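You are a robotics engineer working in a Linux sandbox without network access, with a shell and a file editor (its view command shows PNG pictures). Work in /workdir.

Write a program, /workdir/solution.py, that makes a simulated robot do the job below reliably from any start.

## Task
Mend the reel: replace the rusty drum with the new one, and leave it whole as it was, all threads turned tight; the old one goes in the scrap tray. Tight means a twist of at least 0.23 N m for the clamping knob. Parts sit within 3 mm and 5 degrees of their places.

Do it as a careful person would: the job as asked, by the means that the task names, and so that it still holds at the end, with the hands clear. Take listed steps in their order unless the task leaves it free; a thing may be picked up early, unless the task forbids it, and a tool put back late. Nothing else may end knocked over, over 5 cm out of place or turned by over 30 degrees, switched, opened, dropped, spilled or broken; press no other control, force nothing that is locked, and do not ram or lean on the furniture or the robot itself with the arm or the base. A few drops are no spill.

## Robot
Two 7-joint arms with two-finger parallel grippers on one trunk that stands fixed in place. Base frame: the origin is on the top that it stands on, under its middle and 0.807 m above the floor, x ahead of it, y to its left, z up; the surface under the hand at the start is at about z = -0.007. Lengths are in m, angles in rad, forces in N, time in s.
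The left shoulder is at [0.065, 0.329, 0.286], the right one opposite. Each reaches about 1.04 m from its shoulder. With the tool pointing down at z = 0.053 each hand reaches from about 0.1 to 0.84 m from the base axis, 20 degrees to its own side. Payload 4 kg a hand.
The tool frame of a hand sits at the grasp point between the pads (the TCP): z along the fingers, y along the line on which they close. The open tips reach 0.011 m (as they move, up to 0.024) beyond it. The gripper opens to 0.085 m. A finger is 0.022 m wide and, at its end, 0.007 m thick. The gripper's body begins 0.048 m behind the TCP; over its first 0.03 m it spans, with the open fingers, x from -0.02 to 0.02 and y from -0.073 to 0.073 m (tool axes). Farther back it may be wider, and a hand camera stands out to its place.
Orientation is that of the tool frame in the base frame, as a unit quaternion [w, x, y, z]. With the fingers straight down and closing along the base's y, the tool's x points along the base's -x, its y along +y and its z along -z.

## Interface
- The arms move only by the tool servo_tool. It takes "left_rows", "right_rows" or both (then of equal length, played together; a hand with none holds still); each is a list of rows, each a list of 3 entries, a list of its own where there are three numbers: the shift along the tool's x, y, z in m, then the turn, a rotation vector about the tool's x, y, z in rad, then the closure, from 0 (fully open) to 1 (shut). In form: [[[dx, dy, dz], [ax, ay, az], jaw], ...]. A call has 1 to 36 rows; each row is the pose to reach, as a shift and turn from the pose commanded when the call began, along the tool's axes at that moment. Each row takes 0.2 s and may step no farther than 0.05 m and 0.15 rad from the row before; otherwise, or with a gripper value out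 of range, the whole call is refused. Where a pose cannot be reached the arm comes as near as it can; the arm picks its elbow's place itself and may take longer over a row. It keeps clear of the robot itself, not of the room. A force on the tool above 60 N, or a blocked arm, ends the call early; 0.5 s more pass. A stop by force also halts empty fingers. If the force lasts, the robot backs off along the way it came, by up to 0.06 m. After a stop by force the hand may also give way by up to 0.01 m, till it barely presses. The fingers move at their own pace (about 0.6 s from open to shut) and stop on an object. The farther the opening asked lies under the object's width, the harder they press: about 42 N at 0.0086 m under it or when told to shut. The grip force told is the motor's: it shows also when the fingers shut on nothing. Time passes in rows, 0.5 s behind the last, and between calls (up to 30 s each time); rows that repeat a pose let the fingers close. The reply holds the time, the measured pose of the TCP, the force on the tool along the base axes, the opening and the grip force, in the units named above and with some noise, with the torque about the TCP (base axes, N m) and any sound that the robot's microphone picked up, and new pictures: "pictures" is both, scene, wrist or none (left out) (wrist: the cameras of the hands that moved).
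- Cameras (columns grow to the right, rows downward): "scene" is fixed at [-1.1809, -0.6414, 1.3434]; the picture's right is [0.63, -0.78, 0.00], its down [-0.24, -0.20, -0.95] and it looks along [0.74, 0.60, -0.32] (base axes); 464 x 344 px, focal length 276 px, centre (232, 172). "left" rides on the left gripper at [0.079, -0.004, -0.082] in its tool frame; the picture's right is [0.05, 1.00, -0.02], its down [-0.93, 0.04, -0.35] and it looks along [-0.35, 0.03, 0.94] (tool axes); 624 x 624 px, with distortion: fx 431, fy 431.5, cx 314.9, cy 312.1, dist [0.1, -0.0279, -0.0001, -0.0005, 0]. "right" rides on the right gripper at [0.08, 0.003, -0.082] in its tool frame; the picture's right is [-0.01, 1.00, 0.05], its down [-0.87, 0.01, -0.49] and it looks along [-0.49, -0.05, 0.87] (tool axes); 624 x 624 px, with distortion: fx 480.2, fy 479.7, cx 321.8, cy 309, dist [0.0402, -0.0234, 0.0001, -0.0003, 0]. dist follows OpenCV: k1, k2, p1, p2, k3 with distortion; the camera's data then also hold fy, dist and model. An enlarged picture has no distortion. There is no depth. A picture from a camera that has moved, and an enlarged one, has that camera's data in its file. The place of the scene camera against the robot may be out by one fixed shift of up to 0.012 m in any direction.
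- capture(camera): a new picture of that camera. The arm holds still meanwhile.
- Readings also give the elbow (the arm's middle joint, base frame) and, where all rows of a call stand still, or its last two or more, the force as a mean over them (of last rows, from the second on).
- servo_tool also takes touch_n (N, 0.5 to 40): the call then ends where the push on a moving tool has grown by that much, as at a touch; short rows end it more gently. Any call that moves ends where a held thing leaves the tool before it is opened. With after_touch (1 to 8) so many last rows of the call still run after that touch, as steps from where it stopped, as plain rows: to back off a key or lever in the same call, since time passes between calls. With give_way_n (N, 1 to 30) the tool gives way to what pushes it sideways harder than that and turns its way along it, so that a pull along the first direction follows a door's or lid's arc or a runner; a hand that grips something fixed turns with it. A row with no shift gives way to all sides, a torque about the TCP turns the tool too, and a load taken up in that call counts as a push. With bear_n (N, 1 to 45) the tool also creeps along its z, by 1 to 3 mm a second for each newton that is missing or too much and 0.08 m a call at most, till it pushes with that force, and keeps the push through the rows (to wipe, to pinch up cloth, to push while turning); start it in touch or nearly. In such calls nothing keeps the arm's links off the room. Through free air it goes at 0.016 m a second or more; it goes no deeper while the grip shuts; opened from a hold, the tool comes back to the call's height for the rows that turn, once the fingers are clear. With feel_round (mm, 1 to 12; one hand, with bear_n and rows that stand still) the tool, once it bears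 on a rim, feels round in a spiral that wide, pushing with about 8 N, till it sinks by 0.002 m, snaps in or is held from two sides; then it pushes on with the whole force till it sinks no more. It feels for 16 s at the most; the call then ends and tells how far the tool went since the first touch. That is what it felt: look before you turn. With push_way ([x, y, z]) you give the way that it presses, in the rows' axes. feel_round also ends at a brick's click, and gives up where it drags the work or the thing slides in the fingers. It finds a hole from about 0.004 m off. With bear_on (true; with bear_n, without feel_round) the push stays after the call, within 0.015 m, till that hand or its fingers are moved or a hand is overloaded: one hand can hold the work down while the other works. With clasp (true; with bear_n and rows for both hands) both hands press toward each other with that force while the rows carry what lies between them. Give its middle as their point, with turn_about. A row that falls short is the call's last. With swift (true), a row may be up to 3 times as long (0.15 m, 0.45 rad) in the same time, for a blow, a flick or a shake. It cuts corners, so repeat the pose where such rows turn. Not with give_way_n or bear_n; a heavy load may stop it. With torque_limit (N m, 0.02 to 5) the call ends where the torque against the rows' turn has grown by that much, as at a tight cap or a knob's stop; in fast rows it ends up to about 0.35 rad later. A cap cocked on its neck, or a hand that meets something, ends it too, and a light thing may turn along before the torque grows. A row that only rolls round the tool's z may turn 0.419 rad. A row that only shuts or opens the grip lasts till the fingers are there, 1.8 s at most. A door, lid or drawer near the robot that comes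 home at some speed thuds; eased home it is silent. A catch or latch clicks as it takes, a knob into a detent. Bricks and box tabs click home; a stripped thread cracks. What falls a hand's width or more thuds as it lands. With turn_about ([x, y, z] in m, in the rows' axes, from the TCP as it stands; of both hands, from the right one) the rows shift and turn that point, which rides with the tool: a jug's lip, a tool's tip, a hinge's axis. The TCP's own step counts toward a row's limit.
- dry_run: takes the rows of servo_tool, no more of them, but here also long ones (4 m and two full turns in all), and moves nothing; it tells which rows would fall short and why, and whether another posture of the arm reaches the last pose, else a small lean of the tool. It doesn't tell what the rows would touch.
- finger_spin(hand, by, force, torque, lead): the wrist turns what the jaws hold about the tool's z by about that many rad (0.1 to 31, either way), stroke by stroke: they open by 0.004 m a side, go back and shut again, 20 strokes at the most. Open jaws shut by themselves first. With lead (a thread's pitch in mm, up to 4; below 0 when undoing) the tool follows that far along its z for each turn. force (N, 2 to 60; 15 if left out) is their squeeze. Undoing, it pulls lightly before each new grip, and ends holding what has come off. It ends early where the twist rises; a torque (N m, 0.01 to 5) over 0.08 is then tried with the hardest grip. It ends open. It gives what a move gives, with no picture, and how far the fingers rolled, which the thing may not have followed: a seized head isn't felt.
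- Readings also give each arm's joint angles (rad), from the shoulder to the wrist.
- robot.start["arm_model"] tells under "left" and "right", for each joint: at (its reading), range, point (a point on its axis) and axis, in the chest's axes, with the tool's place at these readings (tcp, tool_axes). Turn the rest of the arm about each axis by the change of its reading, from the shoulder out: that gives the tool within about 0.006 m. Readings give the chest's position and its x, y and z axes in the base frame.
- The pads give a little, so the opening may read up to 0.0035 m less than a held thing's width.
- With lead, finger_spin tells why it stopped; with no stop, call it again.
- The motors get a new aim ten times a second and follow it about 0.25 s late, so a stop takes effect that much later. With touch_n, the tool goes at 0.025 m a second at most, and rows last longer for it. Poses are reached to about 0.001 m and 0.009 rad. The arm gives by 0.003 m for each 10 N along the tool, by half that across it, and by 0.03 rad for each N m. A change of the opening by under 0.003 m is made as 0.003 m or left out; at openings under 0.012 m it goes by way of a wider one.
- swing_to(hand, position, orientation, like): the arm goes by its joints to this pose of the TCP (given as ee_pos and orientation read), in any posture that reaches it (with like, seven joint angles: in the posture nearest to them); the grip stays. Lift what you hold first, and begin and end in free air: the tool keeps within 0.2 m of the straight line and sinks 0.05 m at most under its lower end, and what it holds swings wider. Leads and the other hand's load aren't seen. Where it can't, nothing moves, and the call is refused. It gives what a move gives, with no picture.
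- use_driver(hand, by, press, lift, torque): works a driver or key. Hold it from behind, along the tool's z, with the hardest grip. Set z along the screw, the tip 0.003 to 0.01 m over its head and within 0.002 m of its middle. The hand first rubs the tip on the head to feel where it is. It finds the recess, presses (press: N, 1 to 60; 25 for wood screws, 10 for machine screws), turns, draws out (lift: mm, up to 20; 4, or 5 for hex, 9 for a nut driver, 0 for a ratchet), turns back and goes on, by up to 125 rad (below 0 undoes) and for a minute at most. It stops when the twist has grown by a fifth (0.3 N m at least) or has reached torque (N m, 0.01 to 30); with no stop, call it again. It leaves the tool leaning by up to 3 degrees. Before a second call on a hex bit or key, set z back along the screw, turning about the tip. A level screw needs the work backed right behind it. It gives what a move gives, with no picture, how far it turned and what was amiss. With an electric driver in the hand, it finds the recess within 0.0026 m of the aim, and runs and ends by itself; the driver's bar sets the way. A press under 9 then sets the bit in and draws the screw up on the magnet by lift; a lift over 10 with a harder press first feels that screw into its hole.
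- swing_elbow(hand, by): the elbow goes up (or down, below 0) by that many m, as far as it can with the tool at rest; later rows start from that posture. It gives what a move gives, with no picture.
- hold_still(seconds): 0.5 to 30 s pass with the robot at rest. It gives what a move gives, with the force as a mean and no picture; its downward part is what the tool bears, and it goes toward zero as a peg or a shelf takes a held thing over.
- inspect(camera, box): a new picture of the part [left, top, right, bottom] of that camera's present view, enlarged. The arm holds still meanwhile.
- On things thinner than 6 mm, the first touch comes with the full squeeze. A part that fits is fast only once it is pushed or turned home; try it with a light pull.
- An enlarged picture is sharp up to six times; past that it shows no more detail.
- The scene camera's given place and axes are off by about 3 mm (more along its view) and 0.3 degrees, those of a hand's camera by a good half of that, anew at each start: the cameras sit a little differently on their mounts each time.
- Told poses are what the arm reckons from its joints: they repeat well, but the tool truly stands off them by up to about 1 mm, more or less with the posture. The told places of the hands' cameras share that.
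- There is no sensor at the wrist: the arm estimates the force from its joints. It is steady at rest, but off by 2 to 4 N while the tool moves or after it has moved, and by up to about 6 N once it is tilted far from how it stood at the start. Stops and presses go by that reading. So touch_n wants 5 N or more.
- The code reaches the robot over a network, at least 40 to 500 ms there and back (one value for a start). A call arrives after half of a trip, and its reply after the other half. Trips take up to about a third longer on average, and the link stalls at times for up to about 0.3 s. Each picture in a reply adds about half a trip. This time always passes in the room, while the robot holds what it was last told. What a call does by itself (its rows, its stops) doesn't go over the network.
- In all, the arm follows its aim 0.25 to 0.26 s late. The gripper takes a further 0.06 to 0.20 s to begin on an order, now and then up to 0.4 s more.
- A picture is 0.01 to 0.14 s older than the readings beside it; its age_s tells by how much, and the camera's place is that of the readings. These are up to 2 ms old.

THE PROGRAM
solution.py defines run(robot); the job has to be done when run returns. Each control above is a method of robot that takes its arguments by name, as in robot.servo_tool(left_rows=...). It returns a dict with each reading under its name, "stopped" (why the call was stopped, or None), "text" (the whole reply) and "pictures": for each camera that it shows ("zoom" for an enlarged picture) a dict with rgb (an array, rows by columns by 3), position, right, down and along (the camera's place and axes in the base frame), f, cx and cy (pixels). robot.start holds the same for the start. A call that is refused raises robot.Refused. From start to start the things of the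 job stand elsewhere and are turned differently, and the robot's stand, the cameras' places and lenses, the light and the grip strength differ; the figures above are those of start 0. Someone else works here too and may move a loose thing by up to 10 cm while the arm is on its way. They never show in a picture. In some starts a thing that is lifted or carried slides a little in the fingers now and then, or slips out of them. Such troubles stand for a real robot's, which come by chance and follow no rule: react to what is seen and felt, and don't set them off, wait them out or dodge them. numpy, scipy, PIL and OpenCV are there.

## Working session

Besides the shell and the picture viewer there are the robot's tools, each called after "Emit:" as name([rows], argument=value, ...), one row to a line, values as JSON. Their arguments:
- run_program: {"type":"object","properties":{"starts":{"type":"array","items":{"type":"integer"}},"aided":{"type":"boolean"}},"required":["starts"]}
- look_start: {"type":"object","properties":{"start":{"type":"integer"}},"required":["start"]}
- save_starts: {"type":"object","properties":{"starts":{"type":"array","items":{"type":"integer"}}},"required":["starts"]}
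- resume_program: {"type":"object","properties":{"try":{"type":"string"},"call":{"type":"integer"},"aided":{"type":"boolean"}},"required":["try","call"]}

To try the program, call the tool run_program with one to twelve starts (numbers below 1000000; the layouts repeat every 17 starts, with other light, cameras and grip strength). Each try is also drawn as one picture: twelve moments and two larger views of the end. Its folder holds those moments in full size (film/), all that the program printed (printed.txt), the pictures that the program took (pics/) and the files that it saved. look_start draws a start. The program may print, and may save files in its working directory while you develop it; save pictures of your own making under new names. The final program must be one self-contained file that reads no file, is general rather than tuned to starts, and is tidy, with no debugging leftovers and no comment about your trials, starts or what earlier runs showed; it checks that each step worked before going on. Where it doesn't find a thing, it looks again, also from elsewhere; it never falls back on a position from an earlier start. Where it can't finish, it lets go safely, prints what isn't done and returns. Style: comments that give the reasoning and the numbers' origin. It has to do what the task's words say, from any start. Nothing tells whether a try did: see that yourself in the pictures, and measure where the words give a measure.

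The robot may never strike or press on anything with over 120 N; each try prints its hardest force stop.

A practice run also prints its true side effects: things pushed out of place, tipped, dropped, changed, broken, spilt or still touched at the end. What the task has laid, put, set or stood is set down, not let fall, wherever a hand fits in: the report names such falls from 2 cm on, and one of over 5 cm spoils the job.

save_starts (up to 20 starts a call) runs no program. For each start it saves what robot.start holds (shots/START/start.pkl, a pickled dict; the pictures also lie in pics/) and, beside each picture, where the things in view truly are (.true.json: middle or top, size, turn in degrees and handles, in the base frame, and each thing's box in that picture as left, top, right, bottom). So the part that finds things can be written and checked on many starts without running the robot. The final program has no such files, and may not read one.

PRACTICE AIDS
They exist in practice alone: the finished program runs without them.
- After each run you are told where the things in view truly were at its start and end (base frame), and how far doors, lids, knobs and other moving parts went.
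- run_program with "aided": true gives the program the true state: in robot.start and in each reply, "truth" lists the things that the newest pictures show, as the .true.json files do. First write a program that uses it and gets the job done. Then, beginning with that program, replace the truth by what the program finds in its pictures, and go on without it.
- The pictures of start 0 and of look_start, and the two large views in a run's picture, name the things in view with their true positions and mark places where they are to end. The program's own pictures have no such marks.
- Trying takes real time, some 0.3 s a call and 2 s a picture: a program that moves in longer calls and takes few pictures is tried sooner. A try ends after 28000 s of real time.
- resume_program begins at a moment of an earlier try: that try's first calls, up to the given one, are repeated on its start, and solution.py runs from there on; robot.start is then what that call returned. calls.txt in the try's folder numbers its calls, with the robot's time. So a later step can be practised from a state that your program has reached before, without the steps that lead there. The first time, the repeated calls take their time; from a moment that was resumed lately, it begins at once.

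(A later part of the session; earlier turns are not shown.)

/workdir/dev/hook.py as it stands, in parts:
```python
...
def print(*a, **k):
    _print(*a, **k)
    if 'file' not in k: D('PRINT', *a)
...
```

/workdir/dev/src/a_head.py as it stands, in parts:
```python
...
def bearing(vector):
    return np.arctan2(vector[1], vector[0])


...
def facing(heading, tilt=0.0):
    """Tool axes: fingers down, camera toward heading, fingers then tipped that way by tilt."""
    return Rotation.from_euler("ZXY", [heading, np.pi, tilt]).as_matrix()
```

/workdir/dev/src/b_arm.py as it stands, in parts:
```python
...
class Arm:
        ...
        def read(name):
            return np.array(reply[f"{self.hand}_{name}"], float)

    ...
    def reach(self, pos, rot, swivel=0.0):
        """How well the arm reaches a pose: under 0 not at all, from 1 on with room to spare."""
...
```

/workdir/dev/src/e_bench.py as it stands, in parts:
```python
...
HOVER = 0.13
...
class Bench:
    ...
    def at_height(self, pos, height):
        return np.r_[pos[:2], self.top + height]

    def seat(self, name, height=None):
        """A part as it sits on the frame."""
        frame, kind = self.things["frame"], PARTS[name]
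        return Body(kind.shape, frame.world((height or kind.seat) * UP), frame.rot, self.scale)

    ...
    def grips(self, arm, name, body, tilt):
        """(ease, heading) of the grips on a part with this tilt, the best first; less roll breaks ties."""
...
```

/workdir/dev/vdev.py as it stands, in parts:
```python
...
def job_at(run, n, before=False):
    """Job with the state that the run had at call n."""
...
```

```bash
cd /workdir; sed -n 15,60p runs/036_start73/dbg.txt | cut -c1-190; ls runs/036_start73/pics | grep png | tr '\n' ' '
```

```text
[58 t=230]   stroke None 2.36 tq 0.22 w 29.2 over 0.4 [-1.2 -0.1  1.7] [ 0.2 -0.6  0.5] H 24.0
[62 t=240]   stroke None 2.36 tq 0.00 w 29.2 over 0.9 [-0.3 -0.6  1.6] [ 0.2 -1.1  0.6] H 26.5
[66 t=249]   stroke None 2.36 tq -0.13 w 29.2 over 1.3 [-1.1 -2.3  2.4] [ 0.2 -1.4  0.8] H 26.1
[71 t=260]   stroke None 2.36 tq 0.05 w 29.2 over 1.8 [-0.6 -4.6  2.4] [ 0.2 -2.1 -0.2] H 26.2
[75 t=270]   stroke None 2.37 tq 0.08 w 29.6 over 2.3 [-0.5 -7.8  1.9] [ 0.3 -2.7  0.2] H 26.2
[79 t=280]   stroke None 2.35 tq 0.05 w 29.6 over 2.8 [ 0.2 -5.3  4.6] [-0.  -2.7  0.5] H 26.2
[84 t=292]   stroke None 2.36 tq 0.13 w 29.6 over 3.2 [-1.5 -2.7  1.6] [ 0.4 -1.8  0. ] H 26.3
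[88 t=302]   stroke None 2.36 tq 0.16 w 29.6 over 3.7 [-1.6 -1.9  1.5] [ 0.3 -1.9  0.1] H 25.9
[92 t=312]   stroke None 2.36 tq -0.11 w 29.6 over 4.2 [-1.1 -1.9  1.1] [ 0.5 -2.1  0.4] H 26.0
[96 t=322]   stroke None 2.36 tq -0.06 w 29.6 over 4.6 [-0.9 -0.6  2. ] [ 0.4 -2.2  0.3] H 25.7
[101 t=332]   stroke None 2.36 tq -0.03 w 29.6 over 5.1 [-0.9 -6.5  1.9] [ 0.7 -2.4  0.7] H 26.2
[106 t=344]   stroke None 2.36 tq -0.18 w 29.6 over 5.6 [ 0.7 -4.2  2.6] [ 0.6 -2.3 -0.1] H 25.6
[110 t=354]   stroke None 2.36 tq 0.13 w 29.6 over 6.0 [ 0.8 -5.3  2.4] [ 0.7 -1.8 -0. ] H 25.9
[114 t=364]   stroke None 2.35 tq -0.03 w 29.6 over 6.5 [ 0.4 -4.9  4.9] [ 0.2 -2.   0.3] H 25.9
[118 t=374]   stroke None 2.35 tq -0.05 w 29.6 over 7.0 [ 0.  -3.8  2.1] [ 0.6 -2.5 -0.2] H 25.7
[122 t=384]   stroke None 2.35 tq 0.06 w 29.6 over 7.4 [ 0.7 -4.6  2.2] [ 0.4 -2.1 -0. ] H 25.6
[126 t=395]   stroke None 2.36 tq -0.03 w 29.6 over 7.9 [ 0.5 -5.7  2.7] [ 0.6 -2.   0.2] H 26.3
[130 t=405]   stroke None 2.36 tq -0.11 w 29.6 over 8.0 [-0.5 -3.5  3.2] [ 0.5 -1.4  0.2] H 25.9
[134 t=415]   stroke None 2.36 tq 0.03 w 30.0 over 8.0 [-1.2 -4.   1.9] [ 0.2 -1.4  0.7] H 25.3
[139 t=426]   stroke None 2.36 tq 0.16 w 30.0 over 8.0 [-0.6 -4.3  1.9] [-0.3 -2.3  0.3] H 25.5
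[144 t=435]   fit frame ok 0.83 d [ 0.4 -1.1  0. ] dyaw -0.7 tilt 0.0 h 0.0 TRUE err [ 0.2  0.3 -1. ] tilt 0
[144 t=435]   fit knob ok 0.82 d [ 0.   0.2 -0.1] dyaw 5.4 tilt 0.0 h 62.9 TRUE err [ 0.3 -0.5 -0.1] tilt 0
[154 t=475]   fit frame ok 0.85 d [-0.9  1.2  0. ] dyaw 0.4 tilt 0.0 h 0.0 TRUE err [-0.7 -0.5 -1. ] tilt 0
[154 t=475]   fit knob ok 0.86 d [-0.1  0.1 -0.8] dyaw -0.6 tilt 0.0 h 62.1 TRUE err [-0.7 -0.2 -0.9] tilt 0
[158 t=482]   comes_off True [ 0.1 -0.5  1.2]
[159 t=483] picked knob 0.0292
[161 t=487]   fit knob ok 0.87 d [ 0.3 -0.2  0. ] dyaw -0.1 tilt 0.5 h 105.1 TRUE err [-0.1 -0.1 -0.9] tilt 1
[167 t=500]   touch [0.4 0.5 6.9] [-0.3  0.8  3.4]
[168 t=501]   fit knob ok 0.72 d [-0.1 -0.3  0. ] dyaw 0.0 tilt 0.4 h -1.1 TRUE err [-0.6 -0.8 -0.8] tilt 0
[171 t=506]   fit knob ok 0.82 d [0.2 0.5 0. ] dyaw 0.3 tilt 0.4 h -1.1 TRUE err [-0.5 -0.3 -0.8] tilt 0
[171 t=506] put knob bench True [173. -67.  -8.]
[171 t=506] PLAN knob frame 3.70 right 5.50 tilt 0 0s
[173 t=509]   fit knob ok 0.84 d [-0.1 -0.1  0. ] dyaw 0.0 tilt 0.4 h -1.1 TRUE err [-0.5 -0.4 -0.8] tilt 0
[177 t=520] picked knob 0.0292
[180 t=526] PRINT DROP
[184 t=532]   fit knob ok 0.78 d [-21.7 -70.7  16.9] dyaw 4.5 tilt 178.9 h 16.2 TRUE err [-0.3 -0.3 -0.7] tilt 180
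[184 t=532] PRINT lies [ 151. -138.    9.] 179
[191 t=559]   fit knob ok 0.88 d [0.5 0.7 0. ] dyaw -0.1 tilt 178.9 h 15.5 TRUE err [ 0.3  0.3 -0.7] tilt 180
[196 t=574]   fit knob ok 0.82 d [-0.3 -1.7  0. ] dyaw 0.3 tilt 178.9 h 15.7 TRUE err [-0.  -1.4 -0.7] tilt 180
[196 t=574]   fit knob ok 0.85 d [1.1 0.6 0.7] dyaw -0.0 tilt 179.3 h 16.5 TRUE err [ 1.1 -0.7  0. ] tilt 180
[199 t=582]   touch [-1.3  0.5 28.8] [ 1.5 -1.   2.9]
[200 t=584]   touch [-1.9  0.8 28.8] [ 0.6 -1.   1.8]
[201 t=587] calibrated left [ -1.4   0.8 -19.8  -1.4  -2.7  -2.5] [  7.2   3.4 -20.6   1.4  -1.2   4.9] top 10.1 scale 0.977
[201 t=587] PLAN knob bench 0.35 left 1.57 tilt 3.641592653589793 0s
[205 t=602]   fit knob ok 0.77 d [ 6.9  3.  12.9] dyaw -0.0 tilt 179.3 h 12.6 TRUE err [ 8.   3.4 12.9] tilt 180
[208 t=611] PRINT the fingers shut to 0.020 m, not on the knob; trying again
000_left.png 000_right.png 000_scene.png 013_left.png 015_left.png 018_left.png 020_left.png 023_left.png 026_right.png 028_right.png 031_right.png 033_right.png 036_right.png 040_right.png 042_right.png 047_right.png 049_right.png 062_left.png 070_right.png 175_right.png 186_right.png 194_right.png 201_right.png 204_right.png 206_right.png 218_right.png 224_left.png 226_left.png 229_left.png 231_left.png 241_left.png 250_left.png 257_left.png 265_left.png 275_left.png 277_left.png 279_left.png 281_left.png 283_left.png 286_right.png 288_right.png 290_right.png 292_right.png 295_right.png 307_left.png 314_left.png 321_left.png 329_left.png 338_left.png 340_left.png 343_left.png 345_left.png 347_left.png 350_right.png 352_right.png 354_right.png 356_right.png 358_right.png 363_left.png 370_left.png 377_left.png 385_left.png 
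```

```bash
cd /workdir; sed -n 1,14p runs/036_start73/dbg.txt | cut -c1-190; cat dev/vdev.py; cat dev/ed.py; cat dev/src/b_arm.py
```

```text
[26 t=72] found new drum True 0.76
[26 t=72] survey True 41s
[31 t=116]   fit knob ok 0.84 d [-0.  -0.1 -0.1] dyaw -22.2 tilt 0.0 h 54.7 TRUE err [-1.1 -1.9 -5.4] tilt 0
[36 t=130]   fit knob ok 0.85 d [0.1 0.1 0. ] dyaw 0.1 tilt 0.0 h 54.7 TRUE err [ 0.1  1.6 -4.6] tilt 0
[36 t=130]   fit knob ok 0.85 d [-0.  0.  0.] dyaw -0.1 tilt 0.0 h 54.7 TRUE err [-0.6  0.  -5.2] tilt 0
[39 t=138]   touch [ 0.2 -0.9 17.1] [-0.9 -0.5  2.1]
[40 t=140]   touch [ 0.3 -0.8 17.1] [-0.8 -0.3  1.9]
[41 t=142] calibrated right [-1.3  1.3 -3.  -1.3 -5.   1.5] [ 2.   0.4 -5.1  1.1 -0.6 -2.1] top -7.1 scale 0.978
[41 t=142] PLAN knob bench 3.70 right 5.50 tilt 0 0s
[43 t=153] turning [0.08, -0.38, -0.19, 0.7, 0.98] 27s
[46 t=192]   fit frame ok 0.77 d [1.6 0.3 0. ] dyaw -0.0 tilt 0.0 h 0.0 TRUE err [ 1.   0.3 -1. ] tilt 0
[49 t=203] hold [ 0.2  0.2 -3.5] [-0.6  3.5 24.6] sw 0.40 elbow [318.  106.9 533. ] [323.  122.5 540.4]
[52 t=215]   fit frame ok 0.83 d [-1.3 -1.   0. ] dyaw -0.2 tilt 0.0 h 0.0 TRUE err [-0.2  0.3 -1. ] tilt 0
[52 t=215]   fit knob ok 0.86 d [0. 0. 0.] dyaw -0.3 tilt 0.0 h 54.7 TRUE err [-0.2  0.4 -0.1] tilt 0
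import os; os.environ["OMP_NUM_THREADS"] = os.environ["OPENBLAS_NUM_THREADS"] = "1"
import sys, glob, json, pickle, types
src = ''.join(open(f).read() for f in sorted(glob.glob('/workdir/dev/src/*.py')))
open('/tmp/sol_all.py','w').write(src)
exec(compile(src, '/tmp/sol_all.py', 'exec'))
cv2.setNumThreads(1); np.set_printoptions(precision=4, suppress=True, linewidth=200)
class FakeRobot:
    def __init__(s, start): s.start = start
def old_views(run, names, start=1):
    st = pickle.load(open(f'/workdir/shots/{start}/start.pkl', 'rb')); a = Arm(FakeRobot(st), 'right')
    p0 = st['pictures']['right']; ax0 = np.array([p0[k] for k in ('right', 'down', 'along')]).T
    M = a.rot.T @ ax0; t = a.rot.T @ (np.array(p0['position']) - a.pos); out = []
    for n in names:
        w = 0.085
        if isinstance(n, tuple): n, w = n
        f = glob.glob(f'/workdir/runs/{run}/pics/{n:03d}_*.png')[0]; p = json.load(open(f[:-4] + '.json')); p['rgb'] = cv2.imread(f)[..., ::-1].copy()
        ax = np.array([p[k] for k in ('right', 'down', 'along')]).T
        a.rot = ax @ M.T; a.pos = np.array(p['position']) - a.rot @ t; a.width = w; a.reply = {'pictures': {'right': p}}; v = View(a); v.name = str(n); out.append(v)
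    return out
def run_views(run):
    d = f'/workdir/runs/{run}'; log = pickle.load(open(d + '/log.pkl', 'rb'))
    files = sorted([f for f in glob.glob(d + '/pics/*.png') if not os.path.basename(f).startswith('000')], key=lambda f: int(os.path.basename(f).split('_')[0]))
    rs = [r for r in log if r['pictures']]; files = files[len(files) - len(rs):]
    first = [r for r in log if 'left_ee_pos' in r][0]
    arms = {h: Arm(FakeRobot(first), h) for h in ('left', 'right')}; out = []; T = {}
    for r, f in zip(rs, files):
        h = list(r['pictures'])[0]; assert h in f
        r['pictures'][h]['rgb'] = cv2.imread(f)[..., ::-1].copy(); arms[h].note(r); v = View(arms[h]); v.name = str(r['call'][0]); v.truth = {x['name']: x for x in r.get('truth') or []}; T.update(v.truth); out.append(v)
    return out, T
def draw(view, bodies, others=(), k=2, crop=True, hand=False):
    im = cv2.resize(np.ascontiguousarray(view.picture['rgb'][..., ::-1]), None, fx=k, fy=k, interpolation=cv2.INTER_CUBIC); allp = []
    im = (255 * (im / 255.) ** 0.8).astype(np.uint8)
    for b in bodies:
        pts, nrm, pix, clear = nearest(view, b, [o for o in list(bodies) + list(others) if o is not b], 2)
        if not len(pts): continue
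        q = view.project(b.world(pts)); allp.append(q)
        for p, e, c in zip(q, pix, clear):
            good = c > 0.4 and np.linalg.norm(p - e) < 1.2
            cv2.circle(im, tuple(np.round(((p + 0.5) * k - 0.5) * 16).astype(int)), 16, (0, 255, 0) if good else (0, 0, 255), -1, cv2.LINE_AA, 4)
    if hand:
        for p in view.project(view.hand.world(Shape(view.hand.shape.solids, spacing=0.001).points)): cv2.circle(im, tuple(np.round((p + 0.5) * k).astype(int)), 1, (255, 255, 0), -1)
    if crop and allp:
        q = np.concatenate(allp) * k; lo = np.maximum(q.min(0) - 30, 0).astype(int); hi = (q.max(0) + 30).astype(int); im = im[lo[1]:hi[1], lo[0]:hi[0]]
    im = im.copy(); cv2.putText(im, getattr(view, 'name', ''), (3, 14), 0, 0.55, (0, 255, 255), 1)
    return im
def sheet(ims, cols, size, out='/tmp/m.png'):
    size = (size, size) if np.isscalar(size) else size; cs = []
    for im in ims:
        if im.ndim == 2: im = np.dstack([im] * 3)
        k = min(size[0] / im.shape[1], size[1] / im.shape[0]); im = cv2.resize(im, None, fx=k, fy=k, interpolation=cv2.INTER_AREA if k < 1 else cv2.INTER_LINEAR)
        c = np.zeros((size[1], size[0], 3), np.uint8); c[:im.shape[0], :im.shape[1]] = im[:size[1], :size[0]]; cs.append(c)
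    while len(cs) % cols: cs.append(cs[0] * 0)
    cv2.imwrite(out, np.vstack([np.hstack(cs[i:i + cols]) for i in range(0, len(cs), cols)]))

def nearest(view, b, others, reach):
    pts, nrm, clear, off = view.edges_near(b, others, reach)
    if not len(pts): return pts, nrm, nrm, clear
    best = np.arange(len(pts)), (clear * np.exp(-(off / reach) ** 2)).argmax(1)
    return pts, nrm, view.project(b.world(pts)) + off[best][:, None] * nrm, clear[best]

def job_at(run, n, before=False):
    """Job with the state that the run had at call n."""
    S, taken = pickle.load(open(f'/workdir/runs/{run}/states.pkl', 'rb')); st = [s for s in S if s['n'] <= n]; st = [s for s in st if s['n'] == st[-1]['n']][0 if before else -1]
    j = Job(FakeRobot(pickle.load(open('/workdir/shots/0/start.pkl', 'rb')))); j.top, j.scale, j.taken = st['top'], st['scale'], taken
    steps = Shape([(oblong(0.4, 2, 0.165), 0, 0.137), (oblong(0.4, 2, 0.2), 0, 0.2), (oblong(0.4, 2, 0.24), 0, 0.4)], spacing=1)
    sh = dict(frame=FRAME, tray=TRAY, board=BOARD, riser=steps, **{k: v.shape for k, v in PARTS.items()})
    j.things = {k: Body(sh[k], *v) for k, v in st['before' if before else 'things'].items()}
    for a, m, t in zip(j.arms, st['mount'], st['tint']):
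        a.mount_error, a.bench_tint = m, t; a.pos, a.rot = a.lookout(); a.joints = a.posture(a.pos, a.rot)[0]
        if a.hand == st['worker']: j.worker = a
    j.calibrate = lambda arm: None
    return j
def views_for(j, run):
    vs, T = run_views(run)
    for v in vs: v.arm = j.arms[v.arm.hand == 'right']
    return {int(v.name): v for v in vs}
def sub(f, a, b):
    f = '/workdir/dev/src/' + {x[0]: x for x in __import__('os').listdir('/workdir/dev/src')}[f] if len(f) == 1 else f
    s = open(f).read(); assert s.count(a) == 1, (f, a, s.count(a)); open(f, 'w').write(s.replace(a, b))
def between(f, a, b, new):
    f = '/workdir/dev/src/' + {x[0]: x for x in __import__('os').listdir('/workdir/dev/src')}[f] if len(f) == 1 else f
    s = open(f).read(); i = s.index(a); j = s.index(b, i + 1) if b else len(s); open(f, 'w').write(s[:i] + new + s[j:])


# ---------------------------------------------------------------- the arms

# Link lengths and the shoulder's place, as robot.start["arm_model"] gives them.
UPPER_ARM, FOREARM, HAND = 0.4208, 0.3144, 0.3095
SHOULDER = np.array([0.06, 0.33, 0.2857])
# The elbow's range lets the wrist be 0.244 to 0.735 m from the shoulder; these keep off the ends.
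NEAREST, FARTHEST = 0.252, 0.728
# The last joint ends at 3.05 rad, and beyond 2.6 rad the arm makes way with its elbow.
MOST_ROLL = 2.55
# The wrist bends by 2.04 rad at most.
MOST_FLEX = 1.97
LINK_RADIUS = 0.05
# Along this x a hand passes both arms' feet and the mast, and stays short of the bench's back.
LANE = 0.28
WIDEST = 0.085


def tip_reach(opening):
    """How far the fingertips stand beyond the TCP: they swing on links 57 mm long."""
    return np.sqrt(0.05705 ** 2 - (opening / 2 - 0.0051) ** 2) - 0.0325


def closure(opening):
    return float(np.clip(1 - opening / WIDEST, 0, 1))


def steep(rot):
    """Whether the hand leans by more than 0.6 rad, as no grip on an upright part needs to."""
    return -rot[2, 2] < np.cos(0.6)


def touch_pose(spot, away, lean, roll):
    """The tool's pose with shut fingers on a spot, the hand leaning toward the bearing away."""
    rot = turn(lean * np.cross(UP, level(away))) @ facing(away + roll)
    # It is the lowest corner of the fingertips, 22 by 14 mm together, that touches.
    return spot + rot @ (np.sign(rot[2]) * [0.011, 0.007, tip_reach(0)]), rot


class Arm:
    """One arm. Its moves are reckoned from the measured pose, which trims away what it was off."""

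    def __init__(self, robot, hand):
        self.robot, self.hand = robot, hand
        self.side = 1 if hand == "left" else -1
        self.shoulder = SHOULDER * [1, self.side, 1]
        self.opening = WIDEST
        self.mount_error, self.bench_tint = np.zeros(6), np.zeros(3)
        self.note(robot.start)

    def note(self, reply):
        def read(name):
            return np.array(reply[f"{self.hand}_{name}"], float)

        self.reply = reply
        self.pos, self.joints = read("ee_pos"), read("joint angles")
        self.rot = Rotation.from_quat(np.roll(read("orientation"), -1)).as_matrix()
        self.width, self.force = float(read("width")), read("force")

    def posture(self, pos, rot, swivel=0.0):
        """Joint angles and the elbow's place for a pose; swivel turns the elbow aside from its highest place."""
        wrist = pos - HAND * rot[:, 2] - self.shoulder
        out = level(bearing(wrist))
        bend = np.arccos(np.clip(
            (wrist @ wrist - UPPER_ARM ** 2 - FOREARM ** 2) / (2 * UPPER_ARM * FOREARM), -1, 1))
        pitch = np.arctan2(wrist @ out, wrist[2]) - np.arctan2(
            FOREARM * np.sin(bend), UPPER_ARM + FOREARM * np.cos(bend))
        aside = turn(swivel * wrist / np.linalg.norm(wrist))
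        upper, forearm = (aside @ (np.sin(angle) * out + np.cos(angle) * UP) for angle in (pitch, pitch + bend))
        across = aside @ np.cross(UP, out)
        out = level(bearing(out) + wrap(bearing(upper) - bearing(out), np.pi))
        hinge = turn_between(forearm, rot[:, 2])
        # The forearm turns by up to 140 degrees to follow a lean; past that the wrist bends backward.
        flex = np.linalg.norm(hinge) + 1e-9
        flex = np.copysign(flex, hinge @ across + 0.77 * flex)
        hinge /= flex
        joints = np.array([-bearing(out), np.arctan2(upper @ out, upper[2]),
                           angle_about(upper, np.cross(UP, out), across), bend, angle_about(forearm, across, hinge),
                           flex, angle_about(rot[:, 2], np.cross(rot[:, 2], hinge), rot[:, 0])])
        joints[::2] *= self.side
        return joints, self.shoulder + UPPER_ARM * upper

    def reach(self, pos, rot, swivel=0.0):
        """How well the arm reaches a pose: under 0 not at all, from 1 on with room to spare."""
        span = np.linalg.norm(pos - HAND * rot[:, 2] - self.shoulder)
        ease = min(span - NEAREST, FARTHEST - span) / 0.025
        if ease < 0:
            return ease
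        joints = np.abs(self.posture(pos, rot, swivel)[0])
        return min(ease, (MOST_ROLL - joints[6]) / 0.4, (MOST_FLEX - joints[5]) / 0.15)

    def cloud(self, pos, rot, opening, swivel=0.0):
        """Points on the hand's edges, and the middles of balls of LINK_RADIUS from there to the shoulder."""
        joints = [pos - 0.19 * rot[:, 2], pos - HAND * rot[:, 2], self.posture(pos, rot, swivel)[1], self.shoulder]
        return (pos + hand_shape(round(opening, 3)).points @ rot.T,
                np.concatenate([np.linspace(a, b, 9) for a, b in zip(joints, joints[1:])]))

    def send(self, rows, pictures="none", **options):
        """Play rows; tell whether the touch or twist asked for has ended them."""
        try:
            self.note(self.robot.servo_tool(**{self.hand + "_rows": rows}, pictures=pictures, **options))
        except self.robot.Refused as refusal:
            raise Trouble(f"a move was refused: {refusal}") from refusal
        stopped = self.reply["stopped"]
        if stopped and "left the tool" in stopped:
            raise Slipped("the part slipped out of the fingers")
        if stopped and (not options or "blocked" in stopped):
            raise Trouble(f"the {self.hand} arm was stopped: {stopped}")
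        if "out of reach" in self.reply["text"]:
            raise Trouble(f"the {self.hand} arm fell short of its pose")
        return bool(stopped)

    def row(self, shift=(0, 0, 0), spin=(0, 0, 0)):
        """A row from a shift and a rotation vector in the base's axes."""
        return [(shift @ self.rot).tolist(), (spin @ self.rot).tolist(), closure(self.opening)]

    def follow(self, poses, **options):
        for first in range(0, len(poses), 36):
            rows = [self.row(pos - self.pos, turn_vector(rot @ self.rot.T))
                    for pos, rot in poses[first:first + 36]]
            if self.send(rows, **options):
                return True
        return False

    def line(self, pos, rot=None, step=0.02, twist=0.12, **options):
        """Move straight, by step (m) and twist (rad) a row."""
        shift = pos - self.pos
        spin = np.zeros(3) if rot is None else turn_vector(rot @ self.rot.T)
        count = int(max(np.linalg.norm(shift) / step, np.linalg.norm(spin) / twist)) + 1
        return self.follow([(self.pos + shift * part, turn(spin * part) @ self.rot)
                            for part in np.arange(1, count + 1) / count], **options)

    def settle(self, pos, rot):
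        """Go straight to a pose near by and trim away what the arm is off."""
        for _ in range(3):
            if np.abs((pos - self.pos) / [1, 1, 3]).max() < 0.00025 and np.abs(rot - self.rot).max() < 0.007:
                return
            self.line(pos, rot)

    def route(self, first, last):
        """The poses from one to another, along the lane and never through the end of the wrist's roll."""
        def split(pos, rot):
            wrist = pos - HAND * rot[:, 2]
            lean = turn_between(-UP, rot[:, 2])
            roll = wrap(bearing(turn(-lean) @ rot[:, 0]) - bearing(wrist - self.shoulder))
            return np.array([wrist[0], wrist[1], pos[2], lean[0], lean[1], roll])

        start, end = split(*first), split(*last)
        last_joint = -self.side * self.joints[6]
        start[5] = last_joint + wrap(start[5] - last_joint)
        part = np.linspace(0, 1, 400)
        way = start + np.outer(part, end - start)
        length = abs(end[1] - start[1]) + 0.1 * abs(end[5] - start[5]) * (max(start[0], end[0]) > LANE)
        in_lane = np.minimum(1, np.minimum(part, 1 - part) * length / 0.1)
        leans = Rotation.from_rotvec(way[:, 3:6] * [1, 1, 0])
        # The wrist keeps to the lane as long as the fingers of a leaning hand stay near it.
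        ahead = HAND * leans.apply(-UP)[:, 0]
        way[:, 0] += in_lane * (LANE - ahead + np.clip(ahead, -0.08, 0.12) - way[:, 0])
        out = way[:, :2] - self.shoulder[:2]
        rots = (leans * Rotation.from_rotvec(np.outer(way[:, 5] + bearing(out.T), UP))).as_matrix() @ facing(0)
        places = way[:, :3] + HAND * rots[:, :, 2] * [1, 1, 0]
        # Where the wrist would come too near to its shoulder, it goes over it.
        rise = np.sqrt(np.maximum(0, NEAREST ** 2 - (out ** 2).sum(1)))
        over = self.shoulder[2] + rise + HAND * rots[:, 2, 2]
        places[:, 2] = np.where(rise > 0, np.maximum(places[:, 2], over), places[:, 2])
        swung = Rotation.from_matrix(rots[1:] @ rots[:-1].transpose(0, 2, 1)).magnitude()
        rows = np.cumsum(np.maximum(np.linalg.norm(np.diff(places, axis=0), axis=1) / 0.025, swung / 0.11))
        picked = np.flatnonzero(np.diff(rows.astype(int))) + 1
        return [(places[i], rots[i]) for i in picked] + [last]

    def take_route(self, pos, rot):
        """Follow the route to a pose; where the hand would brush the robot's feet, it turns farther out."""
        def moved_out(place, axes, by):
            out = place + [by, 0, 0]
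            return (out if place[0] < LANE and self.reach(out, axes) > 0 else place), axes

        def room(poses):
            return min(0.008, *(FEET.distance(self.cloud(*pose, self.opening)[0]).min() for pose in poses))

        ends = [(moved_out(self.pos, self.rot, first), moved_out(pos, rot, last))
                for first, last in itertools.product((0, 0.04, 0.08), repeat=2)]
        poses = max(([first, *self.route(first, last)] for first, last in ends), key=room)
        if poses[0][0][0] > self.pos[0]:
            self.line(*poses[0])
        # Where a steep lean straightens the wrist, the forearm has to spin, and rows would swing the elbow
        # far out instead. Such a route is gone by the joints, in short legs and 5 cm higher, as these may sag.
        spin = np.abs(np.diff([self.posture(*pose)[0][4] for pose in poses])).max()
        if spin > 0.12 and (steep(self.rot) or steep(rot)):
            for place, axes in poses[2:-1:3]:
                self.swing(place + 0.05 * UP * (self.reach(place + 0.05 * UP, axes) > 0), axes)
            self.swing(*poses[-1])
        else:
            self.follow(poses[1:])
        if poses[-1][0][0] > pos[0]:
            self.line(pos, rot)

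    def travel(self, pos, rot):
        """Go to a pose in free air.

        Rows that carry the hand round its shoulder let the elbow drift out toward the shelves. So a
        folded arm first turns by its joints, and an elbow that has drifted all the same is raised again.
        """
        if self.folded:
            self.swing(*self.folded_toward(pos, rot))
        self.take_route(pos, rot)
        if abs(self.joints[2]) > 0.25:
            self.swing(pos, rot)

    def fold(self):
        """Draw the hand in and up, and turn the arm away to its own side."""
        if not self.folded:
            self.take_route(*self.folded_toward(self.pos, self.rot))
        if np.linalg.norm(self.pos - self.lookout()[0]) > 0.01:
            self.swing(*self.lookout())

    def folded_toward(self, pos, rot):
        outward = self.side * bearing(pos - HAND * rot[:, 2] - self.shoulder)
        return self.lookout(np.clip(outward, -1.15, 1.15))

    @property
    def folded(self):
        return self.pos[2] > 0.29 and self.joints[1] < 0

    def swing(self, pos, rot, swivel=0.0):
        try:
            self.note(self.robot.swing_to(
                hand=self.hand, position=pos.tolist(), like=self.posture(pos, rot, swivel)[0].tolist(),
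                orientation=np.roll(Rotation.from_matrix(rot).as_quat(), 1).tolist()))
        except self.robot.Refused:
            self.follow(self.route((self.pos, self.rot), (pos, rot)))

    def lookout(self, outward=1.15, tilt=0.3):
        """A pose 0.31 m up, swung outward by this angle; at a tilt of 0.3 the camera looks straight down."""
        rot = facing(self.side * outward, tilt)
        return self.shoulder + 0.17 * level(self.side * outward) + 0.32 * UP + HAND * rot[:, 2], rot

    def grip(self, opening):
        self.opening = opening
        self.send([self.row()] * 2)

    def look(self):
        self.send([self.row()], pictures="wrist")
        return View(self)

    def feel(self, pos, step=0.002):
        """Move straight until something is in the way; 8 N is twice the force reading's own wander."""
        return self.line(pos, step=step, touch_n=8) or self.pos[2] - pos[2] > 0.002

    def press(self, force, shift=np.zeros(3), **options):
        """Bear down with this force, and go sideways by shift meanwhile."""
        self.send([self.row(shift * part) for part in np.arange(1, 9) / 8],
                  bear_n=force, push_way=(-UP @ self.rot).tolist(), **options)
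```

```bash
cd /workdir; cat dev/src/a_head.py; cat dev/src/g_job.py
```

```text
"""Replace the rusty spring drum of a strap reel with the new one.

The reel is a frame with an upright axle that carries, from below, the drum, the spool, the side
plate and the clamping knob. The program finds the things by fitting models of their edges to the
hand cameras' pictures. It undoes the knob, lays the parts on the bare bench, sets the rusty drum
in the tray, stacks the new drum and the other parts again and tightens the knob. Each part is
looked at before it is gripped, in the fingers and after it is let go; one that has been moved or
has slipped is found again and gripped anew.

Lengths are in m, angles in rad and forces in N; places are in the robot's base frame.
"""
import collections
import contextlib
import functools
import itertools

import cv2
import numpy as np
from scipy.optimize import differential_evolution
from scipy.spatial import cKDTree
from scipy.spatial.transform import Rotation

UP = np.array([0.0, 0.0, 1.0])
QUARTER, EIGHTH = np.pi / 2, np.pi / 4


class Trouble(Exception):
    """A step did not go as planned; a fresh look and another go may mend it."""


class Slipped(Trouble):
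    """The held part has left the fingers."""


class Cramped(Trouble):
    """A part lies where the fingers have no room."""


class Askew(Trouble):
    """The held part has to be laid down and gripped anew."""


def wrap(angle, period=2 * np.pi):
    return (angle + period / 2) % period - period / 2


def bearing(vector):
    return np.arctan2(vector[1], vector[0])


def level(angle):
    """The level unit vector of this bearing."""
    return np.array([np.cos(angle), np.sin(angle), 0.0])


def turn(vector):
    return Rotation.from_rotvec(vector).as_matrix()


def turn_vector(matrix):
    return Rotation.from_matrix(matrix).as_rotvec()


def turn_between(a, b):
    """The shortest rotation vector that takes unit vector a to unit vector b."""
    axis = np.cross(a, b)
    sine = np.linalg.norm(axis)
    return axis * np.arctan2(sine, a @ b) / max(sine, 1e-12)


def angle_about(axis, a, b):
    return np.arctan2(np.cross(a, b) @ axis, a @ b)


def facing(heading, tilt=0.0):
    """Tool axes: fingers down, camera toward heading, fingers then tipped that way by tilt."""
    return Rotation.from_euler("ZXY", [heading, np.pi, tilt]).as_matrix()


# ---------------------------------------------------------------- the knob's thread

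# The axle's thread is an M8.
LEAD = 0.00125
# A stroke turns the knob by three of its eight flats, so the jaws always meet flats again.
STROKE, CLIMB = 3 * EIGHTH, 3 / 8 * LEAD
# Rolls of more than 0.2 rad a row are too fast for the wrist, and the elbow would swing to help.
FAST, SLOW = 0.19, 0.08
# 0.23 N m are asked for, and the torque reading wanders by up to 0.2 N m.
TIGHT = 0.5


class Job(Handler):
    """The repair. The frame stands loose, so one hand presses it down while the other turns the knob."""

    def knob_pose(self, heading):
        return self.grip_pose("knob", self.things["knob"], heading, 0)

    def press_pose(self, along, side, swing, lean, roll):
        """Shut fingers on the rim of the base, near a corner, leaning away from the axle."""
        frame = self.things["frame"]
        spot = frame.world([np.clip(along, -0.073, 0.073), np.sign(side) * 0.042, BASE_TOP])
        return touch_pose(spot, bearing(spot - frame.pos) + swing, lean, roll)

    def plan_turning(self):
        """The least heading of the worker's strokes, and a press by the other hand that leaves them room."""
        arm, helper = self.worker, self.other(self.worker)
        sweeps = []
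        for least in np.arange(8) * EIGHTH:
            poses = [self.knob_pose(heading) for heading in np.linspace(least, least + STROKE, 7)]
            ease = min(self.grip_ease(arm, "knob", *pose) for pose in poses)
            if ease > 0:
                over = self.at_height(poses[0][0], HOVER), poses[0][1]
                poses += arm.route(arm.folded_toward(*over), over)
                clouds = zip(*(arm.cloud(*pose, self.open_for("knob")) for pose in poses))
                sweeps.append((ease, least, [cKDTree(np.concatenate(points)) for points in clouds]))

        def room(clouds, trees):
            """The ease between the arms; the robot keeps some 12 mm between its own parts."""
            gap = min(tree.query(points, distance_upper_bound=0.15)[0].min() - radius - own
                      for points, radius in zip(clouds, (0, LINK_RADIUS)) for tree, own in zip(trees, (0, LINK_RADIUS)))
            return (gap - 0.012) / 0.015

        def rated(press):
            """What a press lacks in ease all told, its least ease, and the strokes that suit it best."""
            (pos, rot), swivel = self.press_pose(*press[:5]), press[5]
            clouds = helper.cloud(pos, rot, 0, swivel)
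            ease, least = max((min(ease, room(clouds, trees)), least) for ease, least, trees in sweeps)
            # A wrist that straightens on the way down would make the forearm spin.
            eases = np.minimum(1, [ease, (helper.posture(pos, rot, swivel)[0][5] - 0.3) / 0.2,
                                   helper.reach(pos, rot, swivel), helper.reach(self.at_height(pos, HOVER), rot),
                                   self.ease(helper, pos + 0.01 * UP, rot, 0, swivel=swivel)])
            return np.linalg.norm(1 - eases, 4), eases.min(), least

        bounds = [(-0.1, 0.1), (-1, 1), (-1.3, 1.3), (0.4, 1), (-np.pi, np.pi), (-0.4, 0.4)]
        for seed in range(3 if sweeps else 0):
            press = differential_evolution(
                lambda press: rated(press)[0], bounds, strategy="rand1bin", maxiter=70, popsize=12,
                mutation=(0.4, 0.7), recombination=0.9, seed=seed, polish=False).x
            _, ease, least = rated(press)
            if ease > 0:
                return least, press[:5], press[5]
        raise Trouble("the hands have no room to hold the frame and turn the knob")

    def press_frame(self, helper, press, swivel):
        helper.opening = 0
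        self.hover(helper, *self.press_pose(*press))
        self.check("frame", helper.look())
        pos, rot = self.press_pose(*press)
        helper.swing(self.at_height(pos, HOVER), rot, swivel)
        helper.feel(pos + 0.003 * UP, step=0.005)
        helper.press(25, bear_on=True)
        if np.linalg.norm(helper.pos - pos) > 0.006:
            raise Trouble("the fingers did not come down on the frame's base")

    @contextlib.contextmanager
    def hands_on(self):
        """Press the frame down and bring the worker's open jaws round the knob; gives their least heading.

        Whatever happens then, the hands leave the way they came, as no other way is known to be clear.
        """
        arm, helper = self.worker, self.other(self.worker)
        self.park(arm)
        least, press, swivel = self.plan_turning()
        try:
            self.press_frame(helper, press, swivel)
            pos, rot = self.knob_pose(least)
            arm.opening = self.open_for("knob")
            arm.travel(self.at_height(pos, HOVER), rot)
            self.check("knob", arm.look())
            pos, rot = self.knob_pose(least)
            arm.line(self.at_height(pos, HOVER), rot)
            if arm.feel(pos, step=0.005) and arm.feel(pos):
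                raise Trouble("a finger met something beside the knob")
            try:
                yield least
            finally:
                # A hand that has slipped off the knob is back round it before it turns.
                arm.grip(self.open_for("knob"))
                arm.line(self.knob_pose(least)[0], step=0.005)
                arm.line(arm.pos, rot, twist=FAST)
            self.rise(arm)
            self.check("knob", arm.look())
        finally:
            self.park(arm)
            self.rise(helper)
            helper.swing(helper.pos, helper.rot)
            self.park(helper)

    def stroke(self, start, end, twist, **options):
        """Bring the open jaws to one heading, grip, and turn toward the other; gives the heading reached."""
        arm, width = self.worker, PARTS["knob"].width * self.scale
        pos, rot = self.knob_pose(start)
        # The knob draws a turning hand round its own axis, so the hand is only lined up while it is free.
        arm.grip(self.open_for("knob"))
        arm.line(arm.pos, rot, twist=FAST)
        if np.linalg.norm(arm.pos - pos) > 0.001:
            arm.line(pos, rot)
        arm.grip(width - 0.01)
        if abs(arm.width - width) > 0.004:
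            raise Trouble("the fingers did not shut on the knob")
        arm.line(arm.pos + CLIMB * (end - start) / STROKE * UP, self.knob_pose(end)[1], twist=twist, **options)
        turned = turn_vector(arm.rot @ rot.T)[2]
        self.things["knob"].pos[2] += np.clip(CLIMB * turned / STROKE, -self.knob_over(), -self.knob_over(THREAD_START))
        return start + turned

    def knob_over(self, height=None):
        """How far the knob is over this height on the frame, or over its seat."""
        return self.things["knob"].pos[2] - self.seat("knob", height).pos[2]

    def unscrew(self):
        """Undo the knob and leave it loose on the axle; one turn more than its height asks for makes sure."""
        with self.hands_on() as least:
            for count in range(3 + max(0, round(-self.knob_over(THREAD_START) / CLIMB))):
                self.stroke(least, least + STROKE, FAST if count else SLOW)

    def screw(self):
        """Run the knob down until two strokes in a row end at the twist of TIGHT."""
        with self.hands_on() as least:
            heading, firm = least, 0
            # Up to a turn may pass before the thread takes; the rest of the strokes are for tightening.
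            for _ in range(8 + round(self.knob_over() / CLIMB)):
                start = heading + (least + STROKE + 0.1 - heading) // EIGHTH * EIGHTH
                heading = self.stroke(start, least, SLOW if firm or self.knob_over() < LEAD else FAST,
                                      torque_limit=TIGHT)
                firm = firm + 1 if self.worker.reply["stopped"] else 0
                if firm == 2:
                    break
        if firm < 2 or self.knob_over() > 0.0012:
            raise Trouble(f"the knob is not tight on the plate but {1000 * self.knob_over():.1f} mm over it")

    def pick(self, grip):
        if grip.name == "knob" and self.on_axle("knob"):
            self.unscrew()
        super().pick(grip)

    def close_up(self):
        """Put the knob on and tighten it; if that fails twice, take it off and start its thread anew."""
        for count in range(6):
            if count % 2 == 0 or not self.on_axle("knob"):
                self.move("knob", "frame")
            try:
                self.appoint_worker()
                return self.screw()
            except Trouble as trouble:
                print(f"{trouble}; trying again")
        raise Trouble("the knob could not be tightened")

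    def give_up(self):
        """Lay down what is held, on the bench or else wherever the hand is, and take the hands away."""
        if self.grip:
            with contextlib.suppress(Trouble):
                self.put("bench")
        for arm in self.arms:
            with contextlib.suppress(Trouble):
                if self.grip and self.grip.arm is arm:
                    arm.feel(self.at_height(arm.pos, 0))
                    arm.grip(self.open_for(self.grip.name))
                self.park(arm)


def run(robot):
    job = Job(robot)
    steps = [("find the reel, the new drum and the scrap tray", job.survey),
             ("take the knob off", job.move, "knob", "bench"),
             ("take the side plate off", job.move, "plate", "knob"),
             ("take the spool off", job.move, "spool", "bench"),
             ("put the rusty drum in the scrap tray", job.move, "rusty drum", "tray"),
             ("put the new drum on", job.move, "new drum", "frame"),
             ("put the spool back", job.move, "spool", "frame"),
             ("put the side plate back", job.move, "plate", "frame"),
             ("put the knob back and tighten it", job.close_up)]
    for done, (_, step, *details) in enumerate(steps):
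        try:
            step(*details)
        except (Trouble, ValueError) as trouble:
            job.give_up()
            print(f"Giving up, as {trouble}. Not done: {'; '.join(left[0] for left in steps[done:])}.")
            return
    print("The reel is mended.")
```

```bash
cd /workdir/dev; cat > /tmp/w.py <<'E'
exec(open('/workdir/dev/vdev.py').read())
for n in (171, 184):
    j = job_at('036_start73', n)
    axle = j.things['frame'].pos
    print(n, axle, np.degrees(j.things['frame'].yaw), j.things['knob'].pos)
    for arm in j.arms:
        rot = facing(bearing(axle - arm.shoulder))
        print(arm.hand, [arm.reach(j.at_height(axle, h), rot) for h in (0.025, HOVER)], j.grips(arm, 'plate', j.seat('plate'), 0))
E
python3 /tmp/w.py
```

```text
171 [ 0.3173 -0.0415 -0.0071] 127.71074025558977 [ 0.1726 -0.0673 -0.0082]
left [np.float64(6.374999999999999), np.float64(6.374999999999999)] [(np.float64(0.9989517832263134), np.float64(3.141592653589793)), (np.float64(-1.2646730043869732), np.float64(0.0))]
right [np.float64(5.472953140671779), np.float64(6.374999999999998)] [(np.float64(0.9722700453301774), np.float64(0.0)), (np.float64(0.9648981015980267), np.float64(3.141592653589793))]
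184 [ 0.3173 -0.0415 -0.0071] 127.71074025558977 [ 0.1508 -0.1382  0.0087]
left [np.float64(6.374999999999999), np.float64(6.374999999999999)] [(np.float64(0.9989517832263134), np.float64(3.141592653589793)), (np.float64(-1.2646730043869732), np.float64(0.0))]
right [np.float64(5.472953140671779), np.float64(6.374999999999998)] [(np.float64(-0.09810761277142353), np.float64(3.141592653589793)), (np.float64(-0.09885716736154918), np.float64(0.0))]
```

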